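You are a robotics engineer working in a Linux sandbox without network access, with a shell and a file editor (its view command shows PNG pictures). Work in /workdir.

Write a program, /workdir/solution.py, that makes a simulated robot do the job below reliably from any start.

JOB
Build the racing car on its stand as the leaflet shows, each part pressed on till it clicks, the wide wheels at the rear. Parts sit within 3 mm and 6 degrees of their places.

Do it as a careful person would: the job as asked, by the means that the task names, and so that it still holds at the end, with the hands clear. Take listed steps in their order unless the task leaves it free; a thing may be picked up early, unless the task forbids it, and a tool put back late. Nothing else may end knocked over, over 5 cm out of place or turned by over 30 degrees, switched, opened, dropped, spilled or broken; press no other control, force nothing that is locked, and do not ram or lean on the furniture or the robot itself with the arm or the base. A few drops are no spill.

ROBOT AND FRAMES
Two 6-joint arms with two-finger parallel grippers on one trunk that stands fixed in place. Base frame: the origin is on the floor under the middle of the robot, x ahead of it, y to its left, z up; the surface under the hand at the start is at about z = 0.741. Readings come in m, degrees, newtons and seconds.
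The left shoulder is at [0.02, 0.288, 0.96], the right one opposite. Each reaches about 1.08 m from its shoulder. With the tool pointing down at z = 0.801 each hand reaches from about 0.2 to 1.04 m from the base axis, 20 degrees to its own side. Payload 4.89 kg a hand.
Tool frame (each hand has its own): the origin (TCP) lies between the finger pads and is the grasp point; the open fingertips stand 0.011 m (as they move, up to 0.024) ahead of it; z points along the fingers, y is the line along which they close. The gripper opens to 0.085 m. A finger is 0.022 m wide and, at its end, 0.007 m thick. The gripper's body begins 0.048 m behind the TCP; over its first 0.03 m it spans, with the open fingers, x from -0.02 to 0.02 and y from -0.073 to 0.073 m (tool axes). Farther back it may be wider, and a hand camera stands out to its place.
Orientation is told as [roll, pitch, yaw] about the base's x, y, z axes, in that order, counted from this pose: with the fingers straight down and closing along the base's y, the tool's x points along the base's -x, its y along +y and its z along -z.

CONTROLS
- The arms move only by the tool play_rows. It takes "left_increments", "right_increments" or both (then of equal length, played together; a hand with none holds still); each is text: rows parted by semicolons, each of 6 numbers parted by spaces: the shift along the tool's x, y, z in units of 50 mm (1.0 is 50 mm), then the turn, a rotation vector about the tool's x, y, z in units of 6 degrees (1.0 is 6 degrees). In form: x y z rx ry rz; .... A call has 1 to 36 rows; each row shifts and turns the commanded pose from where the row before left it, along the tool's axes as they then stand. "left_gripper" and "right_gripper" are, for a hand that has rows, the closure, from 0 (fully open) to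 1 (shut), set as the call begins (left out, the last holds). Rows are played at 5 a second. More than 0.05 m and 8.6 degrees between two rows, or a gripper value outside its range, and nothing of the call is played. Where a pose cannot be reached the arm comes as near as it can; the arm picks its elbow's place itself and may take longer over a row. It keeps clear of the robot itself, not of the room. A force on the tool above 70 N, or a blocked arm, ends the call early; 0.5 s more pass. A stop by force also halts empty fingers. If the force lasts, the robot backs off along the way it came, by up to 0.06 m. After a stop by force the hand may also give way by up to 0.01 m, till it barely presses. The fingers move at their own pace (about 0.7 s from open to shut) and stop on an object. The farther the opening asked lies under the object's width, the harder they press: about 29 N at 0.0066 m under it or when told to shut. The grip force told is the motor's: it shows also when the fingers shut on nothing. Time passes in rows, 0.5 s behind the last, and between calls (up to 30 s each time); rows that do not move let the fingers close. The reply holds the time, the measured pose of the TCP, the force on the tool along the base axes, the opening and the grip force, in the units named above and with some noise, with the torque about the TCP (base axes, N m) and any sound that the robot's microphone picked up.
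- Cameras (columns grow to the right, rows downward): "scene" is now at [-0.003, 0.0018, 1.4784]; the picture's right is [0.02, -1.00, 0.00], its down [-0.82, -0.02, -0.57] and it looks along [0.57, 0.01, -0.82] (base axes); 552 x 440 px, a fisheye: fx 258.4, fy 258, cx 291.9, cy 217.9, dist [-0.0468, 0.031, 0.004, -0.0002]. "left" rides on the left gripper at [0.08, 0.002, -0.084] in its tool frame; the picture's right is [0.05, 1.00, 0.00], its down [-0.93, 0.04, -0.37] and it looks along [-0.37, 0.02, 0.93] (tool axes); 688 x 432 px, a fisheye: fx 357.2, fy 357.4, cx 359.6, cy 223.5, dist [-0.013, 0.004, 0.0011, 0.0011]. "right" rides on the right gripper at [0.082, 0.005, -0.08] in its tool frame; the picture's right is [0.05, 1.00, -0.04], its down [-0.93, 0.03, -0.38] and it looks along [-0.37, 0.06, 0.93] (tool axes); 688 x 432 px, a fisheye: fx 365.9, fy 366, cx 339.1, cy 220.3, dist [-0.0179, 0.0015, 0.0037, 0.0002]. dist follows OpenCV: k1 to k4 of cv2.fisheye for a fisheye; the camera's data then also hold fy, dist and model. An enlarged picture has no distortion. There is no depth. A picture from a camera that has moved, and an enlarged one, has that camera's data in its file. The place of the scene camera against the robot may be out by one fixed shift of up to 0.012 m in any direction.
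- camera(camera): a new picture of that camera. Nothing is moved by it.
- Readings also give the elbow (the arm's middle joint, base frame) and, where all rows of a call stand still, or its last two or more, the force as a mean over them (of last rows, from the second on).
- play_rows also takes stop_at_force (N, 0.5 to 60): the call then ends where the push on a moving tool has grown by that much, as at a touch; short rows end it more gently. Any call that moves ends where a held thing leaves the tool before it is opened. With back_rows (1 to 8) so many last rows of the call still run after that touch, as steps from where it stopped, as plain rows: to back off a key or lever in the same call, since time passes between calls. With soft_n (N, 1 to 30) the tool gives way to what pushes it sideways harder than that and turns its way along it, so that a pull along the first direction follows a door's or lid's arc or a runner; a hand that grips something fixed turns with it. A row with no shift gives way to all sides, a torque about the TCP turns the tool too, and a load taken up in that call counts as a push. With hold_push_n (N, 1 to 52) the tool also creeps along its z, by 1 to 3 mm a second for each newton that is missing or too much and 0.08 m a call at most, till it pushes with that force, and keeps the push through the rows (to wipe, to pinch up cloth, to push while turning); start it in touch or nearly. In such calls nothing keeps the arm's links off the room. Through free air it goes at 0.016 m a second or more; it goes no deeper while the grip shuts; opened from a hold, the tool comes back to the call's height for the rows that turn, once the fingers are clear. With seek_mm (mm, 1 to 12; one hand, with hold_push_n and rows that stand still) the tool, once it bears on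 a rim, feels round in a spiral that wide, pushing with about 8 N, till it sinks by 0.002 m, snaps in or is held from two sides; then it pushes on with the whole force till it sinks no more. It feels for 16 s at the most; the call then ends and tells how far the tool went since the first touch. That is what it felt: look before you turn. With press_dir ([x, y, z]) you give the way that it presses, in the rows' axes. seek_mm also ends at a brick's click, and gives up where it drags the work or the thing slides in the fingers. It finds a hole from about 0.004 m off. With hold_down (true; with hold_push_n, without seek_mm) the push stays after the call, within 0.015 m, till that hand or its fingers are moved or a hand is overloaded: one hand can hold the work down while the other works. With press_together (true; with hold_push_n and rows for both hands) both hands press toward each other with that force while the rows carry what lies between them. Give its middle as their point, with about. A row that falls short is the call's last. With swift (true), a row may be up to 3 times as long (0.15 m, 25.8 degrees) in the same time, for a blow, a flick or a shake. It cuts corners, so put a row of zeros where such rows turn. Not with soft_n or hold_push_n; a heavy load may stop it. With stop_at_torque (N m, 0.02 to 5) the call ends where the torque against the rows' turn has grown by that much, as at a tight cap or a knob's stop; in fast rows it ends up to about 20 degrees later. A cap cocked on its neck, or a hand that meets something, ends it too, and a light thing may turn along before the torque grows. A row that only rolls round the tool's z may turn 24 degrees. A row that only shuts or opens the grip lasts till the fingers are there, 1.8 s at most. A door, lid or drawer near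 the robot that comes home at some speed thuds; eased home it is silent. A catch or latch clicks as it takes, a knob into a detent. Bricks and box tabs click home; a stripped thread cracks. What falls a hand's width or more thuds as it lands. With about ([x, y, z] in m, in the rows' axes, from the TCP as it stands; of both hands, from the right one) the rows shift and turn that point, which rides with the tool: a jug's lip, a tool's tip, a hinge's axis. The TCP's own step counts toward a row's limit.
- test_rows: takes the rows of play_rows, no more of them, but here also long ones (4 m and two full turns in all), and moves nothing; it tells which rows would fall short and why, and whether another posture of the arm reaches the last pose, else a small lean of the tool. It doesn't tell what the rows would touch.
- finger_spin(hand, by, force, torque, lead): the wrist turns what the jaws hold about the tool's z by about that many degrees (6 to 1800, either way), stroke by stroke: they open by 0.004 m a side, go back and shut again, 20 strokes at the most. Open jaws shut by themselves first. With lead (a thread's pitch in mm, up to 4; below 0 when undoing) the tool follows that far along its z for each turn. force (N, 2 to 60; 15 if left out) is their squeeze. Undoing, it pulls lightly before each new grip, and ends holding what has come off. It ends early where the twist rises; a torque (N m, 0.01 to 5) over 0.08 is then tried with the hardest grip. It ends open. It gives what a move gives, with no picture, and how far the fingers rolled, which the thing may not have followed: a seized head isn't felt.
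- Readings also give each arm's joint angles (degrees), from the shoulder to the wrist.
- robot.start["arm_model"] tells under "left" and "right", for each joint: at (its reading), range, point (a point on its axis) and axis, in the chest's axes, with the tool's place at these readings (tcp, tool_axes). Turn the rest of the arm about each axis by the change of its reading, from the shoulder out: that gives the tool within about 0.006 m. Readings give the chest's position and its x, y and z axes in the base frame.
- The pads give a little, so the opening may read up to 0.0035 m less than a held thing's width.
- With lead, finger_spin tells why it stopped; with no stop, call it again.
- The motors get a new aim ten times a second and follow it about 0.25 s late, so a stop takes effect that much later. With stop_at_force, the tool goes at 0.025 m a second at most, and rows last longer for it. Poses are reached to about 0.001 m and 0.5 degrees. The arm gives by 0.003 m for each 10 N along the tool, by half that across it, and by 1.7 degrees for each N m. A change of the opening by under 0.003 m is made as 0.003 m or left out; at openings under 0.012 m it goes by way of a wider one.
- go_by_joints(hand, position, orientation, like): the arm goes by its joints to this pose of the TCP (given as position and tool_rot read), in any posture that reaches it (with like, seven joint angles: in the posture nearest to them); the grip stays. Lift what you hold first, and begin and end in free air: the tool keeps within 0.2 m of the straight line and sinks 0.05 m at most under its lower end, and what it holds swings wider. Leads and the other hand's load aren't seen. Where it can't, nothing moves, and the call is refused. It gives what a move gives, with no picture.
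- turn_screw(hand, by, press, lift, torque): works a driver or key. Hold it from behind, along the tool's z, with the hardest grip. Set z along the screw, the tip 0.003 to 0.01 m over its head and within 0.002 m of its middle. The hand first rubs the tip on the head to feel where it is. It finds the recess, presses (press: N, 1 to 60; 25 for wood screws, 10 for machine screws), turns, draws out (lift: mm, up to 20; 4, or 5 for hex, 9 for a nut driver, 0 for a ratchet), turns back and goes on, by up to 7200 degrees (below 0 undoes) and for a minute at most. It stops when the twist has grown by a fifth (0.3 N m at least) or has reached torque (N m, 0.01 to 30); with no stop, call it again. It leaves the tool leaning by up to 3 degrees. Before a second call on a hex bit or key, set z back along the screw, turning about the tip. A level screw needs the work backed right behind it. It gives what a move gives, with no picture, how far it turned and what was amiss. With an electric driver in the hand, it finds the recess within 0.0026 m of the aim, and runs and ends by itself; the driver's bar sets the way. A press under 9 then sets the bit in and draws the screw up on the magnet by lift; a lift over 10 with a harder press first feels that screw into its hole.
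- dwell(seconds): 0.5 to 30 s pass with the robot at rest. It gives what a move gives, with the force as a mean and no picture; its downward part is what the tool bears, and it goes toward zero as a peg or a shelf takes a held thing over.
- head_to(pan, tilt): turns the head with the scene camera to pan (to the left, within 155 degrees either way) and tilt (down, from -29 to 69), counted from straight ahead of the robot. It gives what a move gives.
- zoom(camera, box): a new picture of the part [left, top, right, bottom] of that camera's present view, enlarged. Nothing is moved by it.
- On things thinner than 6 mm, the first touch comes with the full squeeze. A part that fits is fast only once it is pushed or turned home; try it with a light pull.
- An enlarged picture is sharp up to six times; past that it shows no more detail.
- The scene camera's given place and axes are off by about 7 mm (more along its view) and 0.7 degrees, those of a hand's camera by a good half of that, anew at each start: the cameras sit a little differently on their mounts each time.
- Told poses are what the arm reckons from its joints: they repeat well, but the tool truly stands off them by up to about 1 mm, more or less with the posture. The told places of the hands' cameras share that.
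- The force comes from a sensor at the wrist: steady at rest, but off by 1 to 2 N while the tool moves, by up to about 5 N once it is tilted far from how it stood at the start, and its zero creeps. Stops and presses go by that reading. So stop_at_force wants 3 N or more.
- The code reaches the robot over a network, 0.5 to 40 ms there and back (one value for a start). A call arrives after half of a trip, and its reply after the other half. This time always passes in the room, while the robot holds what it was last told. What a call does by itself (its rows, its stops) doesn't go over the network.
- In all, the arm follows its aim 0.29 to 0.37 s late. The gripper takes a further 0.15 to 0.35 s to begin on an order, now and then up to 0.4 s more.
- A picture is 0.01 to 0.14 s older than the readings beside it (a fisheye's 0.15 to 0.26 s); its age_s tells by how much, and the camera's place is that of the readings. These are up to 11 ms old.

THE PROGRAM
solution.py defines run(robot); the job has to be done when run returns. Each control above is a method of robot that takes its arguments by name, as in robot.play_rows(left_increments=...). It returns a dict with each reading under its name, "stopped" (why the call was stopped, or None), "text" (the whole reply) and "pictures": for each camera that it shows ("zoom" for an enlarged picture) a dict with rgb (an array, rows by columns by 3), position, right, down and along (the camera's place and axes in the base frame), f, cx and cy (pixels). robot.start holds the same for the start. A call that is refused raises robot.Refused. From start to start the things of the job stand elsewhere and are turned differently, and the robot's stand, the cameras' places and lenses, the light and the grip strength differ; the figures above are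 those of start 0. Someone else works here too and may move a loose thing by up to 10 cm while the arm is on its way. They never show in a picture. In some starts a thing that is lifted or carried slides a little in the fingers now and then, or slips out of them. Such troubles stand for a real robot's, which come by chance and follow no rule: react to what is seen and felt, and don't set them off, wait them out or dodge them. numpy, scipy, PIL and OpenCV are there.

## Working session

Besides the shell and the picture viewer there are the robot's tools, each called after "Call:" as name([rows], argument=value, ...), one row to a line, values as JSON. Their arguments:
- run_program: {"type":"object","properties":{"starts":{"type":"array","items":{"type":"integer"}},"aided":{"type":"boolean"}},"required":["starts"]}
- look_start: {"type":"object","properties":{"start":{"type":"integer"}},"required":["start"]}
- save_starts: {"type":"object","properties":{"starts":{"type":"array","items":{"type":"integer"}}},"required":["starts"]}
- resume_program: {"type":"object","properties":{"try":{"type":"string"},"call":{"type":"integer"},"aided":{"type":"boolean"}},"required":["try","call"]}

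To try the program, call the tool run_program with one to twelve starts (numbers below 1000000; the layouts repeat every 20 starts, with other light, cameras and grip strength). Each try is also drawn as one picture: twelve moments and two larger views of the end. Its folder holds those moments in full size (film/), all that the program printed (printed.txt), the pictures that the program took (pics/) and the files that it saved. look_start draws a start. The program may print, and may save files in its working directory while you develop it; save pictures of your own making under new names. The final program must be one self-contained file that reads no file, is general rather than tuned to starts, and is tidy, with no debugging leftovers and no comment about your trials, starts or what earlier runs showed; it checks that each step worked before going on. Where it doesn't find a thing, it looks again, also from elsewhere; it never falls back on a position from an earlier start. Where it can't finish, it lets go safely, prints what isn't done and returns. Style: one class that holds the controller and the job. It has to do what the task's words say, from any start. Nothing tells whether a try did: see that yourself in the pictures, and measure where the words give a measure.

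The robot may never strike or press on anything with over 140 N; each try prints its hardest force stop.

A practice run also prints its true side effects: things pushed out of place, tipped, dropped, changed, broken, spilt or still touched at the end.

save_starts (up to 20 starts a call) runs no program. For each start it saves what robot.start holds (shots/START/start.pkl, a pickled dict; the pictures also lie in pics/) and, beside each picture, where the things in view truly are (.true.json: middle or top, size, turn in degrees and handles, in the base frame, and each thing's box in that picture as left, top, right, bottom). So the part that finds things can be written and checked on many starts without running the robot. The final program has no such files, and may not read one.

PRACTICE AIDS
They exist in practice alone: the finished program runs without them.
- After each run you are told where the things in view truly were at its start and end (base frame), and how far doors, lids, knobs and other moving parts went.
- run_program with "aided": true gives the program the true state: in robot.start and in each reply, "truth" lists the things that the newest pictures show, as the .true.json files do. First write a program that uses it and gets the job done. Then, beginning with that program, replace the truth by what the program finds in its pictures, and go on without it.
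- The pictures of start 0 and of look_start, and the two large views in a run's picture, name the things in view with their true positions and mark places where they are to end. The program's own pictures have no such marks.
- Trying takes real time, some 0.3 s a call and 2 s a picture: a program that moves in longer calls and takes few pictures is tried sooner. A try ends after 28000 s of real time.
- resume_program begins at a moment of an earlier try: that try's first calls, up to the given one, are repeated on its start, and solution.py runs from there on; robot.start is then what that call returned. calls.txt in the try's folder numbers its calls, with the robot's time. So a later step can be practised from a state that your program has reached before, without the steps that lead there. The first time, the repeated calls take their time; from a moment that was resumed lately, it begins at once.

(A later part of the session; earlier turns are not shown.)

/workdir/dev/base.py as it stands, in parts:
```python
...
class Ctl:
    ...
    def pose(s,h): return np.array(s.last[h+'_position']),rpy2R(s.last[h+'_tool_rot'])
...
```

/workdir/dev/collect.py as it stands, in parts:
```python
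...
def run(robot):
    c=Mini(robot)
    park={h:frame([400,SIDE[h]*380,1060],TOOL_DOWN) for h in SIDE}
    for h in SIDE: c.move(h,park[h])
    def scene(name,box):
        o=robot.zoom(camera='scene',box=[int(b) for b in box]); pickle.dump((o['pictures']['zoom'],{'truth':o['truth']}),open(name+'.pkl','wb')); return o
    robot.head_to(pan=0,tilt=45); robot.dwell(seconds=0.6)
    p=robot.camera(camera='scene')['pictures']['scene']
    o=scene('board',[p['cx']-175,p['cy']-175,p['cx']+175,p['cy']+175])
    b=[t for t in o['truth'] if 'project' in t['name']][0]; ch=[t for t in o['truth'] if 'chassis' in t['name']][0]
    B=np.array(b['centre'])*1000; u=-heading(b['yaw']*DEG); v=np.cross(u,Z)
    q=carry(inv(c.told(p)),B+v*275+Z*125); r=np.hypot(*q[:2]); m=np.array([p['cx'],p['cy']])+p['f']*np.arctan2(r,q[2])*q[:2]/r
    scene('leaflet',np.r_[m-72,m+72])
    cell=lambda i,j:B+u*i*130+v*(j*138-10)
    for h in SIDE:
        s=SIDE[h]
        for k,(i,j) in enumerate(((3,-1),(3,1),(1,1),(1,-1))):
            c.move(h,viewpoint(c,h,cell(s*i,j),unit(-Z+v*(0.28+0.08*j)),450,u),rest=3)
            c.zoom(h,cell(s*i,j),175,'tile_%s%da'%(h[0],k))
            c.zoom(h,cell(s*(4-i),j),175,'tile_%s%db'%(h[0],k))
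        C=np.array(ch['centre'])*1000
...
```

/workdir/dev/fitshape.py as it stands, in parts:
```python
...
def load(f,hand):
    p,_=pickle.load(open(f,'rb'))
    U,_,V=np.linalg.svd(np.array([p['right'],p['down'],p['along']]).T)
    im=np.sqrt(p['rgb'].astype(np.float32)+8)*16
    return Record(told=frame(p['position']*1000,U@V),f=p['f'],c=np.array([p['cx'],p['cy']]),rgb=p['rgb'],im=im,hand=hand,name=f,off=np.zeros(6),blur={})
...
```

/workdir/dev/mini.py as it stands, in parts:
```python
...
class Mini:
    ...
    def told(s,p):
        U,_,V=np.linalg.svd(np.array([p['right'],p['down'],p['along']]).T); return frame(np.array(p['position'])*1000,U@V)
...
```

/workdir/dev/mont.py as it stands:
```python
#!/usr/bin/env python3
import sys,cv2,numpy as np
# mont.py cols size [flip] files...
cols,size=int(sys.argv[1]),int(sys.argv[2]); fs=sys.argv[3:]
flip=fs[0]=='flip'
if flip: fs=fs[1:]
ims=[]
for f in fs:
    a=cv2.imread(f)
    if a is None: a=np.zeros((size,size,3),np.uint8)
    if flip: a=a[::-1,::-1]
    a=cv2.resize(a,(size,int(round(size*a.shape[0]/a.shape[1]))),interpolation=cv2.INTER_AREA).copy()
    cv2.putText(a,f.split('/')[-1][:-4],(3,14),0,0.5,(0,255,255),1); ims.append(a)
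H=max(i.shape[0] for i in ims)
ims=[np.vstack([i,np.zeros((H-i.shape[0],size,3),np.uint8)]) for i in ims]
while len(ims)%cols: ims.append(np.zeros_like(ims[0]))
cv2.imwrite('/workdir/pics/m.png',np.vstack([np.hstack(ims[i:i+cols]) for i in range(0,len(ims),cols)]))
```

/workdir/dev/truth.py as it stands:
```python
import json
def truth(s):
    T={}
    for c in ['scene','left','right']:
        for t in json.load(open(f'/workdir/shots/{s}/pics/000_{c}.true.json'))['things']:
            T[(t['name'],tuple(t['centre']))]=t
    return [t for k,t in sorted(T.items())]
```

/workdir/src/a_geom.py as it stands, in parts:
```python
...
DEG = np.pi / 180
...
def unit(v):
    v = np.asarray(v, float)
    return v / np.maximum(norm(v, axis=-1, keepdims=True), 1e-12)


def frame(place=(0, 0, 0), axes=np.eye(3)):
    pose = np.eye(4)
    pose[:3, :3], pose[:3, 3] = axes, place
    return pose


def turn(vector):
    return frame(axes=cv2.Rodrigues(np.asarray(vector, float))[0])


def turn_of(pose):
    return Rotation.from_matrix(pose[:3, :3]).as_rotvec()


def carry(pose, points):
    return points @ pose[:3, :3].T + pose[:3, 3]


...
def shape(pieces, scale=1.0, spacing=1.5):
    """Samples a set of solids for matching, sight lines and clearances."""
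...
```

View /workdir/pics/m.png

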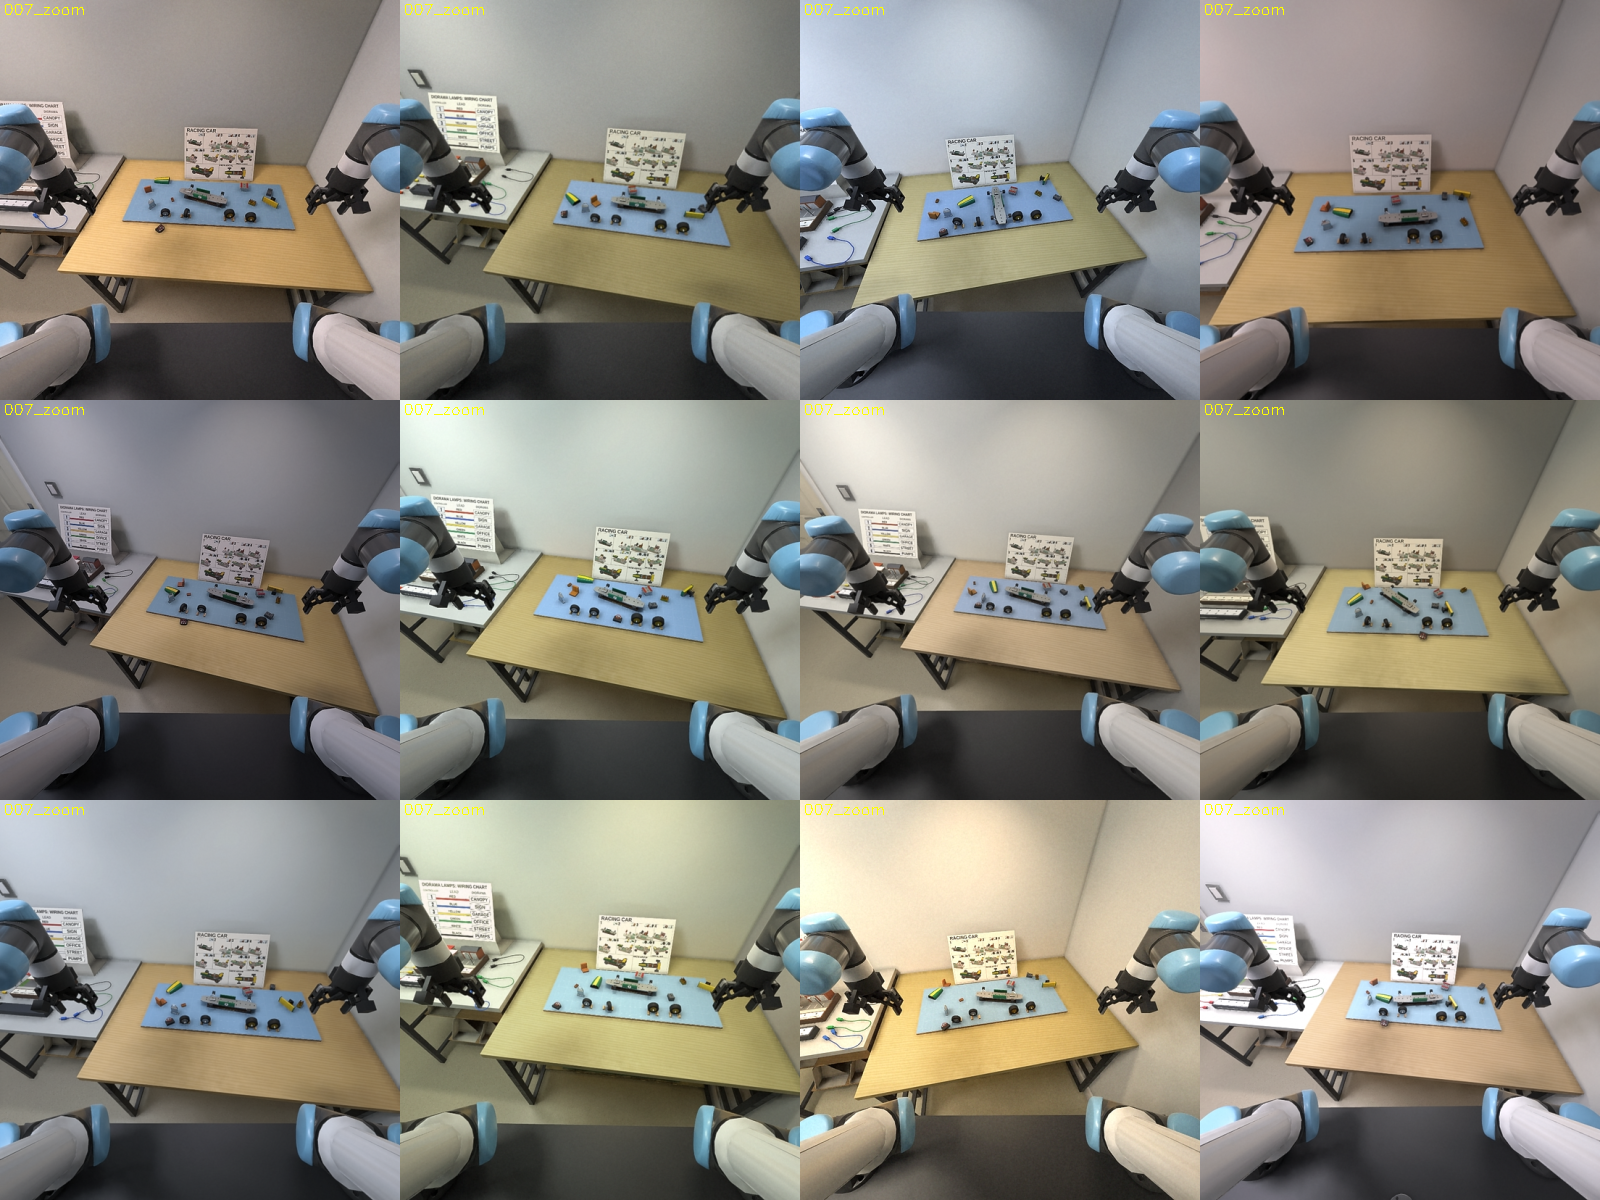

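```bash
cd /workdir; cat > src/c_vision.py <<'EOF'


# ---------------------------------------------------------------- pictures

def camera_pose(picture):
    left, _, right = np.linalg.svd(np.array([picture[k] for k in ('right', 'down', 'along')]).T)
    return frame(1000 * np.array(picture['position']), left @ right)


def view_of(picture, correction=np.eye(4)):
    """An enlarged picture with the pose of the camera that took it."""
    rgb = np.asarray(picture['rgb'])
    return Record(pose=camera_pose(picture) @ correction, focal=picture['f'], rgb=rgb,
                  centre=np.array([picture['cx'], picture['cy']]),
                  size=np.array(rgb.shape[1::-1]), screens=[], blurs={})


def project(view, points):
    """The pixels of points that are given in the camera's frame."""
    return view.centre + view.focal * points[..., :2] / np.maximum(points[..., 2:], 1.0)


def within(view, pixels, border=3):
    return ((pixels > border) & (pixels < view.size - 1 - border)).all(-1)


def blurred(view, sigma):
    """The picture smoothed, on a scale that makes dark and light edges count alike."""
    level = round(2 * np.log2(max(sigma, 0.7)))
    if level not in view.blurs:
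        tones = 16 * np.sqrt(view.rgb.astype(np.float32) + 8)
        view.blurs = {level: cv2.GaussianBlur(tones, (0, 0), 2 ** (level / 2))}
    return view.blurs[level]


def sample(image, pixels):
    return cv2.remap(image, pixels.astype(np.float32), None, cv2.INTER_LINEAR,
                     borderMode=cv2.BORDER_REPLICATE)


def grid(pose, half, pitch):
    """Points that cover a rectangle in the pose's x-y plane."""
    xs, ys = [pitch * np.arange(-round(h / pitch), round(h / pitch) + 1) for h in half]
    return carry(pose, np.stack(np.broadcast_arrays(xs[None], ys[:, None], 0.0), -1))


def rectified(view, points):
    """What the view shows at a grid's points, and which of them lie in the picture."""
    seen = carry(inv(view.pose), points)
    pitch = norm(points[0, 1] - points[0, 0]) * view.focal / max(np.median(seen[..., 2]), 100)
    pixels = project(view, seen)
    return sample(blurred(view, 0.5 * pitch), pixels), within(view, pixels)


def hues(tones):
    """Blue against red, green against both, and brightness, as logarithms."""
    return 2 * np.log(tones / 256) @ np.array([[-1, 0, 1], [-0.5, 1, -0.5], [1 / 3] * 3], np.float32).T


def board_outline(points, blueness):
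    """The blue rectangle that is most like the board: its pose and half sizes."""
    pitch = norm(points[0, 1] - points[0, 0])
    best, found = 0.45, None
    for level in np.linspace(*np.percentile(blueness, [30, 97]), 14):
        mask = cv2.morphologyEx((blueness > level).astype(np.uint8), cv2.MORPH_OPEN, np.ones((3, 3)))
        for patch in cv2.findContours(mask, cv2.RETR_LIST, cv2.CHAIN_APPROX_SIMPLE)[0]:
            area = cv2.contourArea(patch) * pitch ** 2
            if area > np.prod(BOARD):
                corners = sample(points, cv2.boxPoints(cv2.minAreaRect(patch))[None])[0]
                sides = sorted(corners[[0, 2]] - corners[1], key=norm)
                half = norm(sides, axis=1) / 2
                likeness = area / (4 * half.prod()) - abs(np.log(half / BOARD)).sum()
                if likeness > best:
                    away = unit(np.cross(sides[1] * np.sign(sides[1][1]), Z))
                    axes = np.array([away, np.cross(Z, away), Z]).T
                    best, found = likeness, Record(pose=frame(corners.mean(0), axes), half=half)
    return found
EOF
cat > dev/t_board.py <<'EOF'
exec(open('/workdir/src/a_geom.py').read()); BOARD=np.array([170.,415.]); exec(open('/workdir/src/c_vision.py').read())
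import pickle
from truth import truth
out=[]
for s in range(12):
    p,_=pickle.load(open(f'/workdir/runs/008_start{s}/board.pkl','rb')); v=view_of(p)
    g=grid(frame([720,0,750]),(450,850),5); im,ok=rectified(v,g); b=board_outline(g,hues(im)[...,0])
    t=[t for t in truth(s)+truth(s+20) if 'project' in t['name']][0]
    print(s,np.round(b.pose[:2,3]-np.array(t['centre'][:2])*1000),round(turn_of(b.pose)[2]/DEG-90-t['yaw'],1),np.round(b.half*2),t['size'],v.focal)
    P=frame(np.r_[np.array(t['centre'][:2])*1000,t['foot_top_z'][0]*1000])@turn(Z*(t['yaw']+90)*DEG)
    im,_=rectified(v,grid(P,(600,800),4)); im=((im/16)**2-8).clip(0,255).astype(np.uint8).transpose(1,0,2)[::-1,::-1,::-1].copy()
    for y in range(-700,701,100): cv2.line(im,(200+y//4,145),(200+y//4,155),(0,0,255))
    for x in range(-500,501,100): cv2.line(im,(320,150+x//4),(330,150+x//4),(0,0,255))
    out.append(im)
cv2.imwrite('/workdir/pics/m.png',np.vstack([np.hstack(out[i:i+4]) for i in (0,4,8)]))
EOF
cd dev; python3 t_board.py
```

```text
0 [10.  2.] 0.4 [341. 853.] [0.844, 0.329, 0.019] 265.8
1 [20.  3.] -0.2 [341. 824.] [0.8, 0.327, 0.019] 264.7
2 [22.  9.] -0.5 [364. 833.] [0.809, 0.349, 0.019] 236.9
3 [ 2. -9.] 0.6 [338. 797.] [0.807, 0.334, 0.02] 283.0
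4 [ -6. -15.] -0.5 [341. 844.] [0.846, 0.343, 0.02] 237.5
5 [13.  4.] -0.4 [338. 826.] [0.821, 0.341, 0.019] 263.5
6 [10.  1.] 0.2 [347. 843.] [0.838, 0.342, 0.019] 235.1
7 [ 7. -7.] 0.1 [346. 814.] [0.816, 0.349, 0.019] 241.7
8 [10. -9.] 0.4 [351. 863.] [0.849, 0.329, 0.02] 258.7
9 [27.  5.] -1.4 [342. 840.] [0.835, 0.348, 0.019] 281.6
10 [9. 4.] -0.2 [344. 808.] [0.806, 0.345, 0.019] 245.6
11 [32. -2.] 0.3 [335. 824.] [0.814, 0.325, 0.018] 240.6
```

View /workdir/pics/m.png

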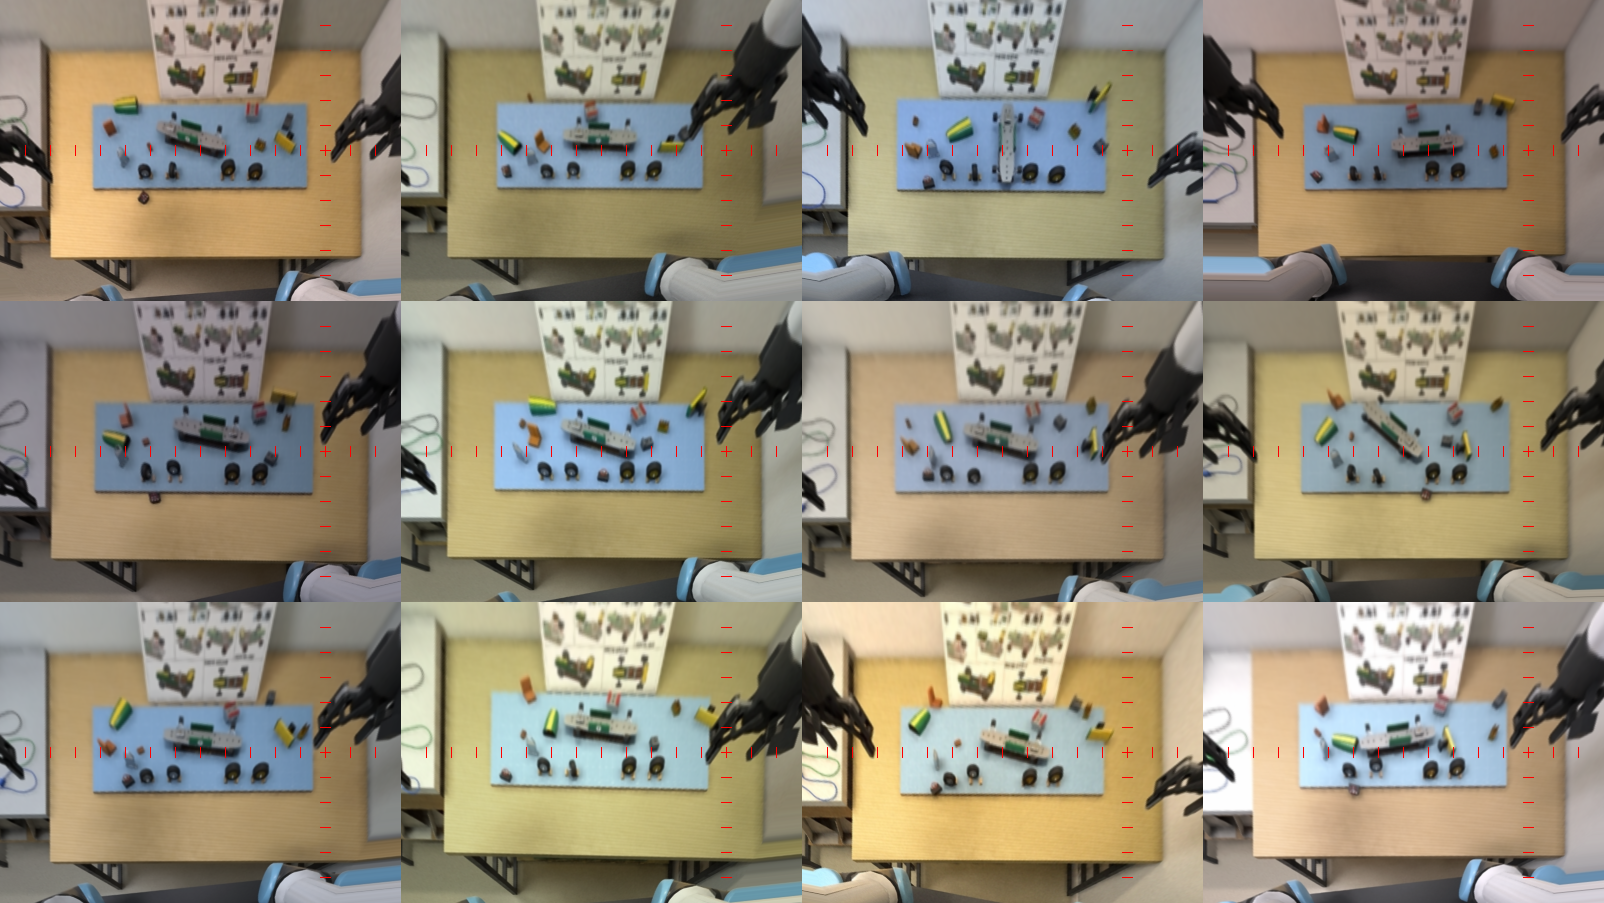

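```bash
cd /workdir; rm -rf runs/008_*; python3 - <<'EOF'
s=open('dev/collect.py').read()
a=s.index("    b=[t for t in o['truth']"); b=s.index("    q=carry(inv(c.told(p))")
s=s[:a]+"""    ch=[t for t in o['truth']+robot.start['truth'] if 'chassis' in t['name']][0]
    g=grid(frame([720,0,750]),(450,850),5); b=board_outline(g,hues(rectified(view_of(o['pictures']['zoom']),g)[0])[...,0])
    v,u,_,B=b.pose[:3].T
"""+s[b:]
s="BOARD=np.array([170.,415.])\n"+s
s=s.replace("B+v*275+Z*125","B+v*275+Z*125-u*35").replace("np.r_[m-72,m+72]","np.r_[m-58,m+58]")
open('dev/collect.py','w').write(s)
EOF
cat src/a_geom.py src/c_vision.py src/d_arm.py dev/mini.py dev/collect.py > solution.py
```

```text
(no output)
```

Call:
run_program(starts=[0], aided=true)

```text
start 0: the program ran to its end; ended at 54 s after 51 calls; force stops 0; side effects: none; picture: runs/009_start0/film.png
truly, at the start (base frame, m): racing car chassis middle [0.76, -0.008, 0.78], turned -111.0 degrees; copper radiator middle [0.755, 0.157, 0.758], turned -70.0 degrees; green nose cowl middle [0.918, 0.237, 0.766], turned -92.0 degrees; tan racing seat middle [0.838, 0.307, 0.773], turned -155.0 degrees; black dashboard middle [0.566, 0.197, 0.751], turned -129.0 degrees; silver roll hoop middle [0.704, 0.258, 0.783], turned 52.0 degrees; racing engine middle [0.846, -0.246, 0.769], turned 172.0 degrees; gold intake block middle [0.725, -0.272, 0.764], turned -121.0 degrees; grey gearbox middle [0.804, -0.383, 0.766], turned 155.0 degrees; yellow rear wing middle [0.732, -0.374, 0.768], turned -42.0 degrees; front racing wheel middle [0.642, 0.179, 0.776], turned 96.0 degrees; front racing wheel middle [0.641, 0.069, 0.776], turned 161.0 degrees; rear racing wheel middle [0.629, -0.139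, 0.778], turned 97.0 degrees; rear racing wheel middle [0.608, -0.24, 0.778], turned 85.0 degrees; blue project board middle [0.75, -0.038, 0.751], turned -94.0 degrees
truly, at the end (base frame, m): racing car chassis middle [0.76, -0.008, 0.78], turned -111.0 degrees; copper radiator middle [0.755, 0.157, 0.758], turned -70.0 degrees; green nose cowl middle [0.918, 0.237, 0.766], turned -92.0 degrees; tan racing seat middle [0.838, 0.307, 0.773], turned -155.0 degrees; black dashboard middle [0.566, 0.197, 0.751], turned -129.0 degrees; silver roll hoop middle [0.704, 0.258, 0.783], turned 52.0 degrees; racing engine middle [0.846, -0.246, 0.769], turned 172.0 degrees; gold intake block middle [0.725, -0.272, 0.764], turned -121.0 degrees; grey gearbox middle [0.804, -0.383, 0.766], turned 155.0 degrees; yellow rear wing middle [0.732, -0.374, 0.768], turned -42.0 degrees; front racing wheel middle [0.642, 0.179, 0.776], turned 96.0 degrees; front racing wheel middle [0.641, 0.069, 0.776], turned 161.0 degrees; rear racing wheel middle [0.629, -0.139, 0.778], turned 97.0 degrees; rear racing wheel middle [0.608, -0.24, 0.778], turned 85.0 degrees
done
```

```bash
cd /workdir/dev; python3 mont.py 7 260 $(ls ../runs/009_start0/pics/*zoom.png)
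```

```text
(no output)
```

View /workdir/pics/m.png

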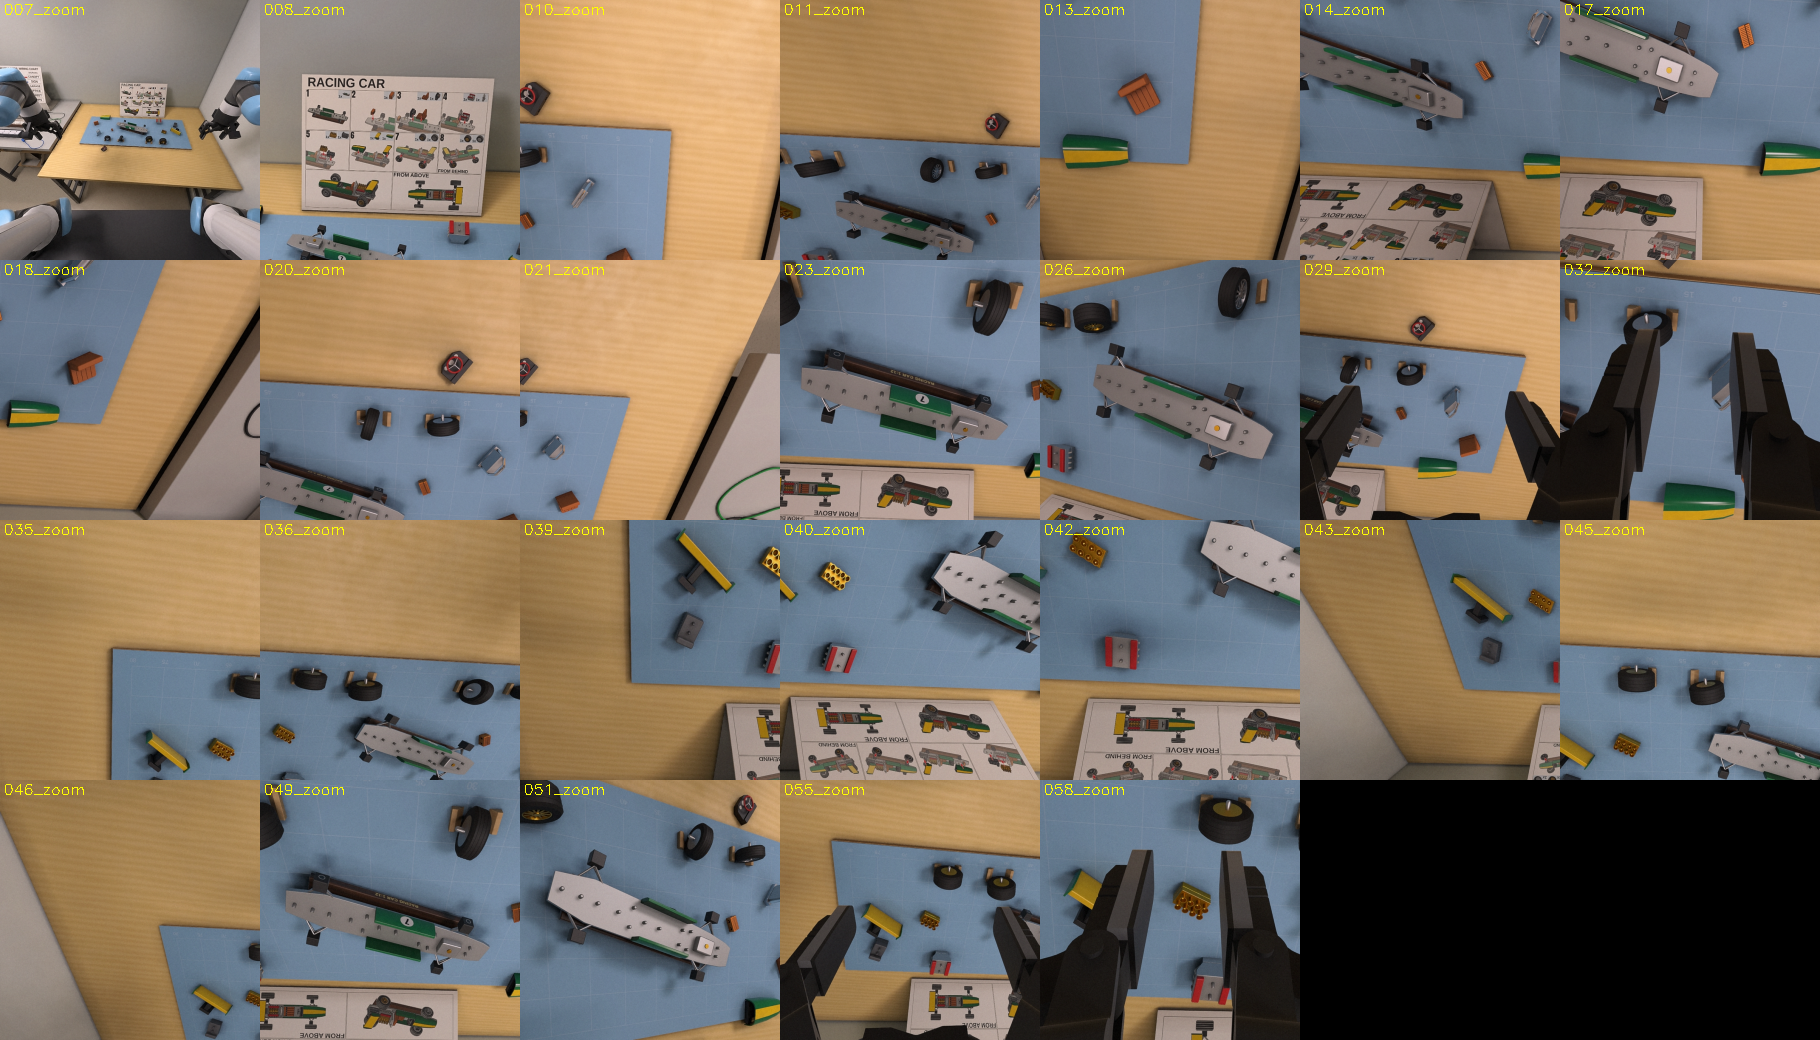

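Call:
run_program(starts=[21,22,24,25,27,29,30,31], aided=true)

```text
start 21: the program ran to its end; ended at 55 s after 51 calls; force stops 0; side effects: none; picture: runs/010_start21/film.png
truly, at the start (base frame, m): racing car chassis middle [0.685, -0.195, 0.788], turned -101.0 degrees; copper radiator middle [0.911, 0.041, 0.755], turned -79.0 degrees; green nose cowl middle [0.741, 0.146, 0.774], turned -141.0 degrees; tan racing seat middle [0.709, 0.019, 0.782], turned 39.0 degrees; black dashboard middle [0.632, 0.174, 0.771], turned 85.0 degrees; silver roll hoop middle [0.655, 0.07, 0.791], turned 10.0 degrees; racing engine middle [0.793, -0.179, 0.777], turned -84.0 degrees; gold intake block middle [0.69, -0.572, 0.772], turned -132.0 degrees; grey gearbox middle [0.66, -0.52, 0.774], turned -159.0 degrees; yellow rear wing middle [0.628, -0.459, 0.776], turned -9.0 degrees; front racing wheel middle [0.59, 0.021, 0.784], turned 77.0 degrees; front racing wheel middle [0.583, -0.078, 0.784], turned 72.0 degrees; rear racing wheel middle [0.547, -0.28, 0.787], turned 81.0 degrees; rear racing wheel middle [0.531, -0.376, 0.787], turned 81.0 degrees; blue project board middle [0.679, -0.198, 0.759], turned -99.0 degrees
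truly, at the end (base frame, m): racing car chassis middle [0.685, -0.195, 0.788], turned -101.0 degrees; copper radiator middle [0.911, 0.041, 0.755], turned -79.0 degrees; green nose cowl middle [0.741, 0.146, 0.774], turned -141.0 degrees; tan racing seat middle [0.709, 0.019, 0.782], turned 39.0 degrees; black dashboard middle [0.632, 0.174, 0.771], turned 85.0 degrees; silver roll hoop middle [0.655, 0.07, 0.791], turned 10.0 degrees; racing engine middle [0.793, -0.179, 0.777], turned -84.0 degrees; gold intake block middle [0.69, -0.572, 0.772], turned -132.0 degrees; grey gearbox middle [0.66, -0.52, 0.774], turned -159.0 degrees; yellow rear wing middle [0.628, -0.459, 0.776], turned -9.0 degrees; front racing wheel middle [0.59, 0.021, 0.784], turned 77.0 degrees; front racing wheel middle [0.583, -0.078, 0.784], turned 72.0 degrees; rear racing wheel middle [0.547, -0.28, 0.787], turned 81.0 degrees; rear racing wheel middle [0.531, -0.376, 0.787], turned 81.0 degrees; blue lead middle [0.655, 0.524, 0.794]; blue plug middle [0.666, 0.619, 0.799], turned -75.0 degrees
done

start 22: the program ran to its end; ended at 55 s after 51 calls; force stops 0; side effects: none; picture: runs/010_start22/film.png
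truly, at the start (base frame, m): racing car chassis middle [0.685, 0.014, 0.789], turned -171.0 degrees; copper radiator middle [0.73, 0.373, 0.766], turned -102.0 degrees; green nose cowl middle [0.719, 0.203, 0.774], turned -54.0 degrees; tan racing seat middle [0.62, 0.357, 0.782], turned 167.0 degrees; black dashboard middle [0.508, 0.284, 0.771], turned 17.0 degrees; silver roll hoop middle [0.618, 0.284, 0.792], turned 19.0 degrees; racing engine middle [0.808, -0.076, 0.777], turned -111.0 degrees; gold intake block middle [0.796, -0.231, 0.772], turned -133.0 degrees; grey gearbox middle [0.758, -0.338, 0.774], turned 47.0 degrees; yellow rear wing middle [0.935, -0.287, 0.776], turned 59.0 degrees; front racing wheel middle [0.559, 0.221, 0.785], turned 86.0 degrees; front racing wheel middle [0.562, 0.119, 0.785], turned 14.0 degrees; rear racing wheel middle [0.595, -0.09, 0.788], turned 100.0 degrees; rear racing wheel middle [0.604, -0.189, 0.788], turned 101.0 degrees; blue project board middle [0.706, 0.034, 0.758], turned -80.0 degrees
truly, at the end (base frame, m): racing car chassis middle [0.685, 0.014, 0.789], turned -171.0 degrees; copper radiator middle [0.73, 0.373, 0.766], turned -102.0 degrees; green nose cowl middle [0.719, 0.203, 0.774], turned -54.0 degrees; tan racing seat middle [0.62, 0.357, 0.782], turned 167.0 degrees; black dashboard middle [0.508, 0.284, 0.771], turned 17.0 degrees; silver roll hoop middle [0.618, 0.284, 0.792], turned 19.0 degrees; racing engine middle [0.808, -0.076, 0.777], turned -111.0 degrees; gold intake block middle [0.796, -0.231, 0.772], turned -133.0 degrees; grey gearbox middle [0.758, -0.338, 0.774], turned 47.0 degrees; yellow rear wing middle [0.935, -0.287, 0.776], turned 59.0 degrees; front racing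 wheel middle [0.559, 0.221, 0.785], turned 86.0 degrees; front racing wheel middle [0.562, 0.119, 0.785], turned 14.0 degrees; rear racing wheel middle [0.595, -0.09, 0.788], turned 100.0 degrees; rear racing wheel middle [0.604, -0.189, 0.788], turned 101.0 degrees; blue lead middle [0.388, 0.705, 0.786]
done

start 24: the program ran to its end; ended at 54 s after 51 calls; force stops 0; side effects: none; picture: runs/010_start24/film.png
truly, at the start (base frame, m): racing car chassis middle [0.762, -0.154, 0.772], turned 66.0 degrees; copper radiator middle [0.804, 0.093, 0.749], turned -167.0 degrees; green nose cowl middle [0.836, 0.204, 0.757], turned -123.0 degrees; tan racing seat middle [0.902, 0.15, 0.765], turned -90.0 degrees; black dashboard middle [0.596, 0.108, 0.742], turned 13.0 degrees; silver roll hoop middle [0.752, 0.193, 0.775], turned -135.0 degrees; racing engine middle [0.803, -0.347, 0.761], turned -85.0 degrees; gold intake block middle [0.751, -0.444, 0.755], turned 157.0 degrees; grey gearbox middle [0.633, -0.357, 0.757], turned 46.0 degrees; yellow rear wing middle [0.829, -0.443, 0.76], turned 152.0 degrees; front racing wheel middle [0.68, 0.118, 0.768], turned -35.0 degrees; front racing wheel middle [0.664, 0.012, 0.768], turned 78.0 degrees; rear racing wheel middle [0.597, -0.197, 0.771], turned 77.0 degrees; rear racing wheel middle [0.573, -0.297, 0.771], turned 77.0 degrees; blue project board middle [0.742, -0.12, 0.741], turned -103.0 degrees
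truly, at the end (base frame, m): racing car chassis middle [0.762, -0.154, 0.772], turned 66.0 degrees; copper radiator middle [0.804, 0.093, 0.749], turned -167.0 degrees; green nose cowl middle [0.836, 0.204, 0.757], turned -123.0 degrees; tan racing seat middle [0.902, 0.15, 0.765], turned -90.0 degrees; black dashboard middle [0.596, 0.108, 0.742], turned 13.0 degrees; silver roll hoop middle [0.752, 0.193, 0.775], turned -135.0 degrees; racing engine middle [0.803, -0.347, 0.761], turned -85.0 degrees; gold intake block middle [0.751, -0.444, 0.755], turned 157.0 degrees; grey gearbox middle [0.633, -0.357, 0.757], turned 46.0 degrees; yellow rear wing middle [0.829, -0.443, 0.76], turned 152.0 degrees; front racing wheel middle [0.68, 0.118, 0.768], turned -35.0 degrees; front racing wheel middle [0.664, 0.012, 0.768], turned 78.0 degrees; rear racing wheel middle [0.597, -0.197, 0.771], turned 77.0 degrees; rear racing wheel middle [0.573, -0.297, 0.771], turned 77.0 degrees
done

start 25: the program ran to its end; ended at 52 s after 51 calls; force stops 0; side effects: none; picture: runs/010_start25/film.png
truly, at the start (base frame, m): racing car chassis middle [0.741, -0.093, 0.781], turned -117.0 degrees; copper radiator middle [0.862, 0.184, 0.759], turned 54.0 degrees; green nose cowl middle [0.911, 0.092, 0.766], turned 78.0 degrees; tan racing seat middle [0.792, 0.149, 0.774], turned -27.0 degrees; black dashboard middle [0.608, -0.087, 0.763], turned -22.0 degrees; silver roll hoop middle [0.731, 0.209, 0.784], turned -46.0 degrees; racing engine middle [0.805, -0.258, 0.77], turned 18.0 degrees; gold intake block middle [0.752, -0.348, 0.764], turned -116.0 degrees; grey gearbox middle [0.698, -0.274, 0.766], turned -79.0 degrees; yellow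 rear wing middle [0.802, -0.495, 0.769], turned -138.0 degrees; front racing wheel middle [0.65, 0.129, 0.777], turned 80.0 degrees; front racing wheel middle [0.632, 0.031, 0.777], turned 80.0 degrees; rear racing wheel middle [0.59, -0.175, 0.78], turned 80.0 degrees; rear racing wheel middle [0.572, -0.274, 0.78], turned 80.0 degrees; blue project board middle [0.73, -0.094, 0.751], turned -100.0 degrees
truly, at the end (base frame, m): racing car chassis middle [0.741, -0.093, 0.781], turned -117.0 degrees; copper radiator middle [0.862, 0.184, 0.759], turned 54.0 degrees; green nose cowl middle [0.911, 0.092, 0.766], turned 78.0 degrees; tan racing seat middle [0.792, 0.149, 0.774], turned -27.0 degrees; black dashboard middle [0.608, -0.087, 0.763], turned -22.0 degrees; silver roll hoop middle [0.731, 0.209, 0.784], turned -46.0 degrees; racing engine middle [0.805, -0.258, 0.77], turned 18.0 degrees; gold intake block middle [0.752, -0.348, 0.764], turned -116.0 degrees; grey gearbox middle [0.698, -0.274, 0.766], turned -79.0 degrees; yellow rear wing middle [0.802, -0.495, 0.769], turned -138.0 degrees; front racing wheel middle [0.65, 0.129, 0.777], turned 80.0 degrees; front racing wheel middle [0.632, 0.031, 0.777], turned 80.0 degrees; rear racing wheel middle [0.59, -0.175, 0.78], turned 80.0 degrees; rear racing wheel middle [0.572, -0.274, 0.78], turned 80.0 degrees
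done

start 27: the program ran to its end; ended at 54 s after 51 calls; force stops 0; side effects: none; picture: runs/010_start27/film.png
truly, at the start (base frame, m): racing car chassis middle [0.728, 0.014, 0.779], turned 46.0 degrees; copper radiator middle [0.732, 0.175, 0.759], turned 72.0 degrees; green nose cowl middle [0.748, 0.277, 0.765], turned -42.0 degrees; tan racing seat middle [0.869, 0.225, 0.773], turned 123.0 degrees; black dashboard middle [0.499, -0.104, 0.757], turned 178.0 degrees; silver roll hoop middle [0.631, 0.233, 0.782], turned 32.0 degrees; racing engine middle [0.791, -0.223, 0.768], turned 124.0 degrees; gold intake block middle [0.829, -0.389, 0.763], turned -60.0 degrees; grey gearbox middle [0.695, -0.192, 0.765], turned 77.0 degrees; yellow rear wing middle [0.663, -0.249, 0.767], turned 101.0 degrees; front racing wheel middle [0.58, 0.182, 0.775], turned -15.0 degrees; front racing wheel middle [0.563, 0.075, 0.775], turned -159.0 degrees; rear racing wheel middle [0.565, -0.131, 0.778], turned 95.0 degrees; rear racing wheel middle [0.556, -0.23, 0.778], turned 88.0 degrees; blue project board middle [0.689, -0.031, 0.749], turned -92.0 degrees
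truly, at the end (base frame, m): racing car chassis middle [0.728, 0.014, 0.779], turned 46.0 degrees; copper radiator middle [0.732, 0.175, 0.759], turned 72.0 degrees; green nose cowl middle [0.748, 0.277, 0.765], turned -42.0 degrees; tan racing seat middle [0.869, 0.225, 0.773], turned 123.0 degrees; black dashboard middle [0.499, -0.104, 0.757], turned 178.0 degrees; silver roll hoop middle [0.631, 0.233, 0.782], turned 32.0 degrees; racing engine middle [0.791, -0.223, 0.768], turned 124.0 degrees; gold intake block middle [0.829, -0.389, 0.763], turned -60.0 degrees; grey gearbox middle [0.695, -0.192, 0.765], turned 77.0 degrees; yellow rear wing middle [0.663, -0.249, 0.767], turned 101.0 degrees; front racing wheel middle [0.58, 0.182, 0.775], turned -15.0 degrees; front racing wheel middle [0.563, 0.075, 0.775], turned -159.0 degrees; rear racing wheel middle [0.565, -0.131, 0.778], turned 95.0 degrees; rear racing wheel middle [0.556, -0.23, 0.778], turned 88.0 degrees
done

start 29: the program ran to its end; ended at 56 s after 51 calls; force stops 0; side effects: none; picture: runs/010_start29/film.png
truly, at the start (base frame, m): racing car chassis middle [0.811, -0.16, 0.771], turned -103.0 degrees; copper radiator middle [0.827, 0.13, 0.75], turned -119.0 degrees; green nose cowl middle [0.858, 0.019, 0.757], turned 162.0 degrees; tan racing seat middle [0.971, 0.094, 0.765], turned 24.0 degrees; black dashboard middle [0.679, 0.209, 0.754], turned -31.0 degrees; silver roll hoop middle [0.757, 0.099, 0.774], turned 162.0 degrees; racing engine middle [0.905, -0.215, 0.76], turned -19.0 degrees; gold intake block middle [0.874, -0.453, 0.755], turned 13.0 degrees; grey gearbox middle [0.748, -0.358, 0.757], turned 3.0 degrees; yellow rear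 wing middle [0.832, -0.568, 0.76], turned -34.0 degrees; front racing wheel middle [0.685, 0.063, 0.767], turned 79.0 degrees; front racing wheel middle [0.667, -0.04, 0.767], turned 13.0 degrees; rear racing wheel middle [0.655, -0.251, 0.77], turned 83.0 degrees; rear racing wheel middle [0.647, -0.353, 0.77], turned 80.0 degrees
truly, at the end (base frame, m): racing car chassis middle [0.811, -0.16, 0.771], turned -103.0 degrees; copper radiator middle [0.827, 0.13, 0.75], turned -119.0 degrees; green nose cowl middle [0.858, 0.019, 0.757], turned 162.0 degrees; tan racing seat middle [0.971, 0.094, 0.765], turned 24.0 degrees; black dashboard middle [0.679, 0.209, 0.754], turned -31.0 degrees; silver roll hoop middle [0.757, 0.099, 0.774], turned 162.0 degrees; racing engine middle [0.905, -0.215, 0.76], turned -19.0 degrees; gold intake block middle [0.874, -0.453, 0.755], turned 13.0 degrees; grey gearbox middle [0.748, -0.358, 0.757], turned 3.0 degrees; yellow rear wing middle [0.832, -0.568, 0.76], turned -34.0 degrees; front racing wheel middle [0.685, 0.063, 0.767], turned 79.0 degrees; front racing wheel middle [0.667, -0.04, 0.767], turned 13.0 degrees; rear racing wheel middle [0.655, -0.251, 0.77], turned 83.0 degrees; rear racing wheel middle [0.647, -0.353, 0.77], turned 80.0 degrees; blue lead middle [0.671, 0.572, 0.783]
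done

start 30: the program ran to its end; ended at 54 s after 51 calls; force stops 0; side effects: none; picture: runs/010_start30/film.png
truly, at the start (base frame, m): racing car chassis middle [0.764, 0.007, 0.788], turned 84.0 degrees; copper radiator middle [0.754, 0.229, 0.767], turned -144.0 degrees; green nose cowl middle [0.81, 0.389, 0.774], turned 156.0 degrees; tan racing seat middle [0.905, 0.345, 0.776], turned 88.0 degrees; black dashboard middle [0.561, 0.28, 0.771], turned 74.0 degrees; silver roll hoop middle [0.658, 0.293, 0.791], turned -79.0 degrees; racing engine middle [0.884, -0.065, 0.778], turned -21.0 degrees; gold intake block middle [0.965, -0.245, 0.772], turned -2.0 degrees; grey gearbox middle [0.983, -0.197, 0.774], turned -107.0 degrees; yellow rear wing middle [0.89, -0.303, 0.777], turned 5.0 degrees; front racing wheel middle [0.598, 0.228, 0.784], turned -87.0 degrees; front racing wheel middle [0.635, 0.145, 0.784], turned 99.0 degrees; rear racing wheel middle [0.661, -0.07, 0.787], turned -79.0 degrees; rear racing wheel middle [0.679, -0.167, 0.787], turned 101.0 degrees; blue project board middle [0.764, 0.054, 0.759], turned -79.0 degrees
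truly, at the end (base frame, m): racing car chassis middle [0.764, 0.007, 0.788], turned 84.0 degrees; copper radiator middle [0.754, 0.229, 0.767], turned -144.0 degrees; green nose cowl middle [0.81, 0.389, 0.774], turned 156.0 degrees; tan racing seat middle [0.905, 0.345, 0.776], turned 88.0 degrees; black dashboard middle [0.561, 0.28, 0.771], turned 74.0 degrees; silver roll hoop middle [0.658, 0.293, 0.791], turned -79.0 degrees; racing engine middle [0.884, -0.065, 0.778], turned -21.0 degrees; gold intake block middle [0.965, -0.245, 0.772], turned -2.0 degrees; grey gearbox middle [0.983, -0.197, 0.774], turned -107.0 degrees; yellow rear wing middle [0.89, -0.303, 0.777], turned 5.0 degrees; front racing wheel middle [0.598, 0.228, 0.784], turned -87.0 degrees; front racing wheel middle [0.635, 0.145, 0.784], turned 99.0 degrees; rear racing wheel middle [0.661, -0.07, 0.787], turned -79.0 degrees; rear racing wheel middle [0.679, -0.167, 0.787], turned 101.0 degrees; blue lead middle [0.454, 0.694, 0.804]; green lead middle [0.542, 0.705, 0.804]
done

start 31: the program ran to its end; ended at 55 s after 51 calls; force stops 0; side effects: none; picture: runs/010_start31/film.png
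truly, at the start (base frame, m): racing car chassis middle [0.706, -0.103, 0.789], turned 93.0 degrees; copper radiator middle [0.788, 0.199, 0.766], turned -52.0 degrees; green nose cowl middle [0.737, 0.097, 0.774], turned -113.0 degrees; tan racing seat middle [0.882, 0.172, 0.782], turned -138.0 degrees; black dashboard middle [0.557, 0.084, 0.766], turned 174.0 degrees; silver roll hoop middle [0.703, 0.173, 0.792], turned 66.0 degrees; racing engine middle [0.821, -0.283, 0.778], turned 62.0 degrees; gold intake block middle [0.705, -0.475, 0.772], turned -27.0 degrees; grey gearbox middle [0.824, -0.511, 0.774], turned 132.0 degrees; yellow rear wing middle [0.68, -0.285, 0.777], turned 104.0 degrees; front racing wheel middle [0.62, 0.089, 0.785], turned -103.0 degrees; front racing wheel middle [0.619, -0.013, 0.785], turned 89.0 degrees; rear racing wheel middle [0.583, -0.216, 0.788], turned -92.0 degrees; rear racing wheel middle [0.572, -0.315, 0.788], turned 84.0 degrees; blue project board middle [0.711, -0.125, 0.759], turned -96.0 degrees
truly, at the end (base frame, m): racing car chassis middle [0.706, -0.103, 0.789], turned 93.0 degrees; copper radiator middle [0.788, 0.199, 0.766], turned -52.0 degrees; green nose cowl middle [0.737, 0.097, 0.774], turned -113.0 degrees; tan racing seat middle [0.882, 0.172, 0.782], turned -138.0 degrees; black dashboard middle [0.557, 0.084, 0.766], turned 174.0 degrees; silver roll hoop middle [0.703, 0.173, 0.792], turned 66.0 degrees; racing engine middle [0.821, -0.283, 0.778], turned 62.0 degrees; gold intake block middle [0.705, -0.475, 0.772], turned -27.0 degrees; grey gearbox middle [0.824, -0.511, 0.774], turned 132.0 degrees; yellow rear wing middle [0.68, -0.285, 0.777], turned 104.0 degrees; front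 racing wheel middle [0.62, 0.089, 0.785], turned -103.0 degrees; front racing wheel middle [0.619, -0.013, 0.785], turned 89.0 degrees; rear racing wheel middle [0.583, -0.216, 0.788], turned -92.0 degrees; rear racing wheel middle [0.572, -0.315, 0.788], turned 84.0 degrees
done
```

```bash
cd /workdir/dev; python3 mont.py 3 552 $(for d in ../runs/009_start0 ../runs/010_start*; do ls $d/pics/*zoom.png | sed -n 2p; done)
```

```text
(no output)
```

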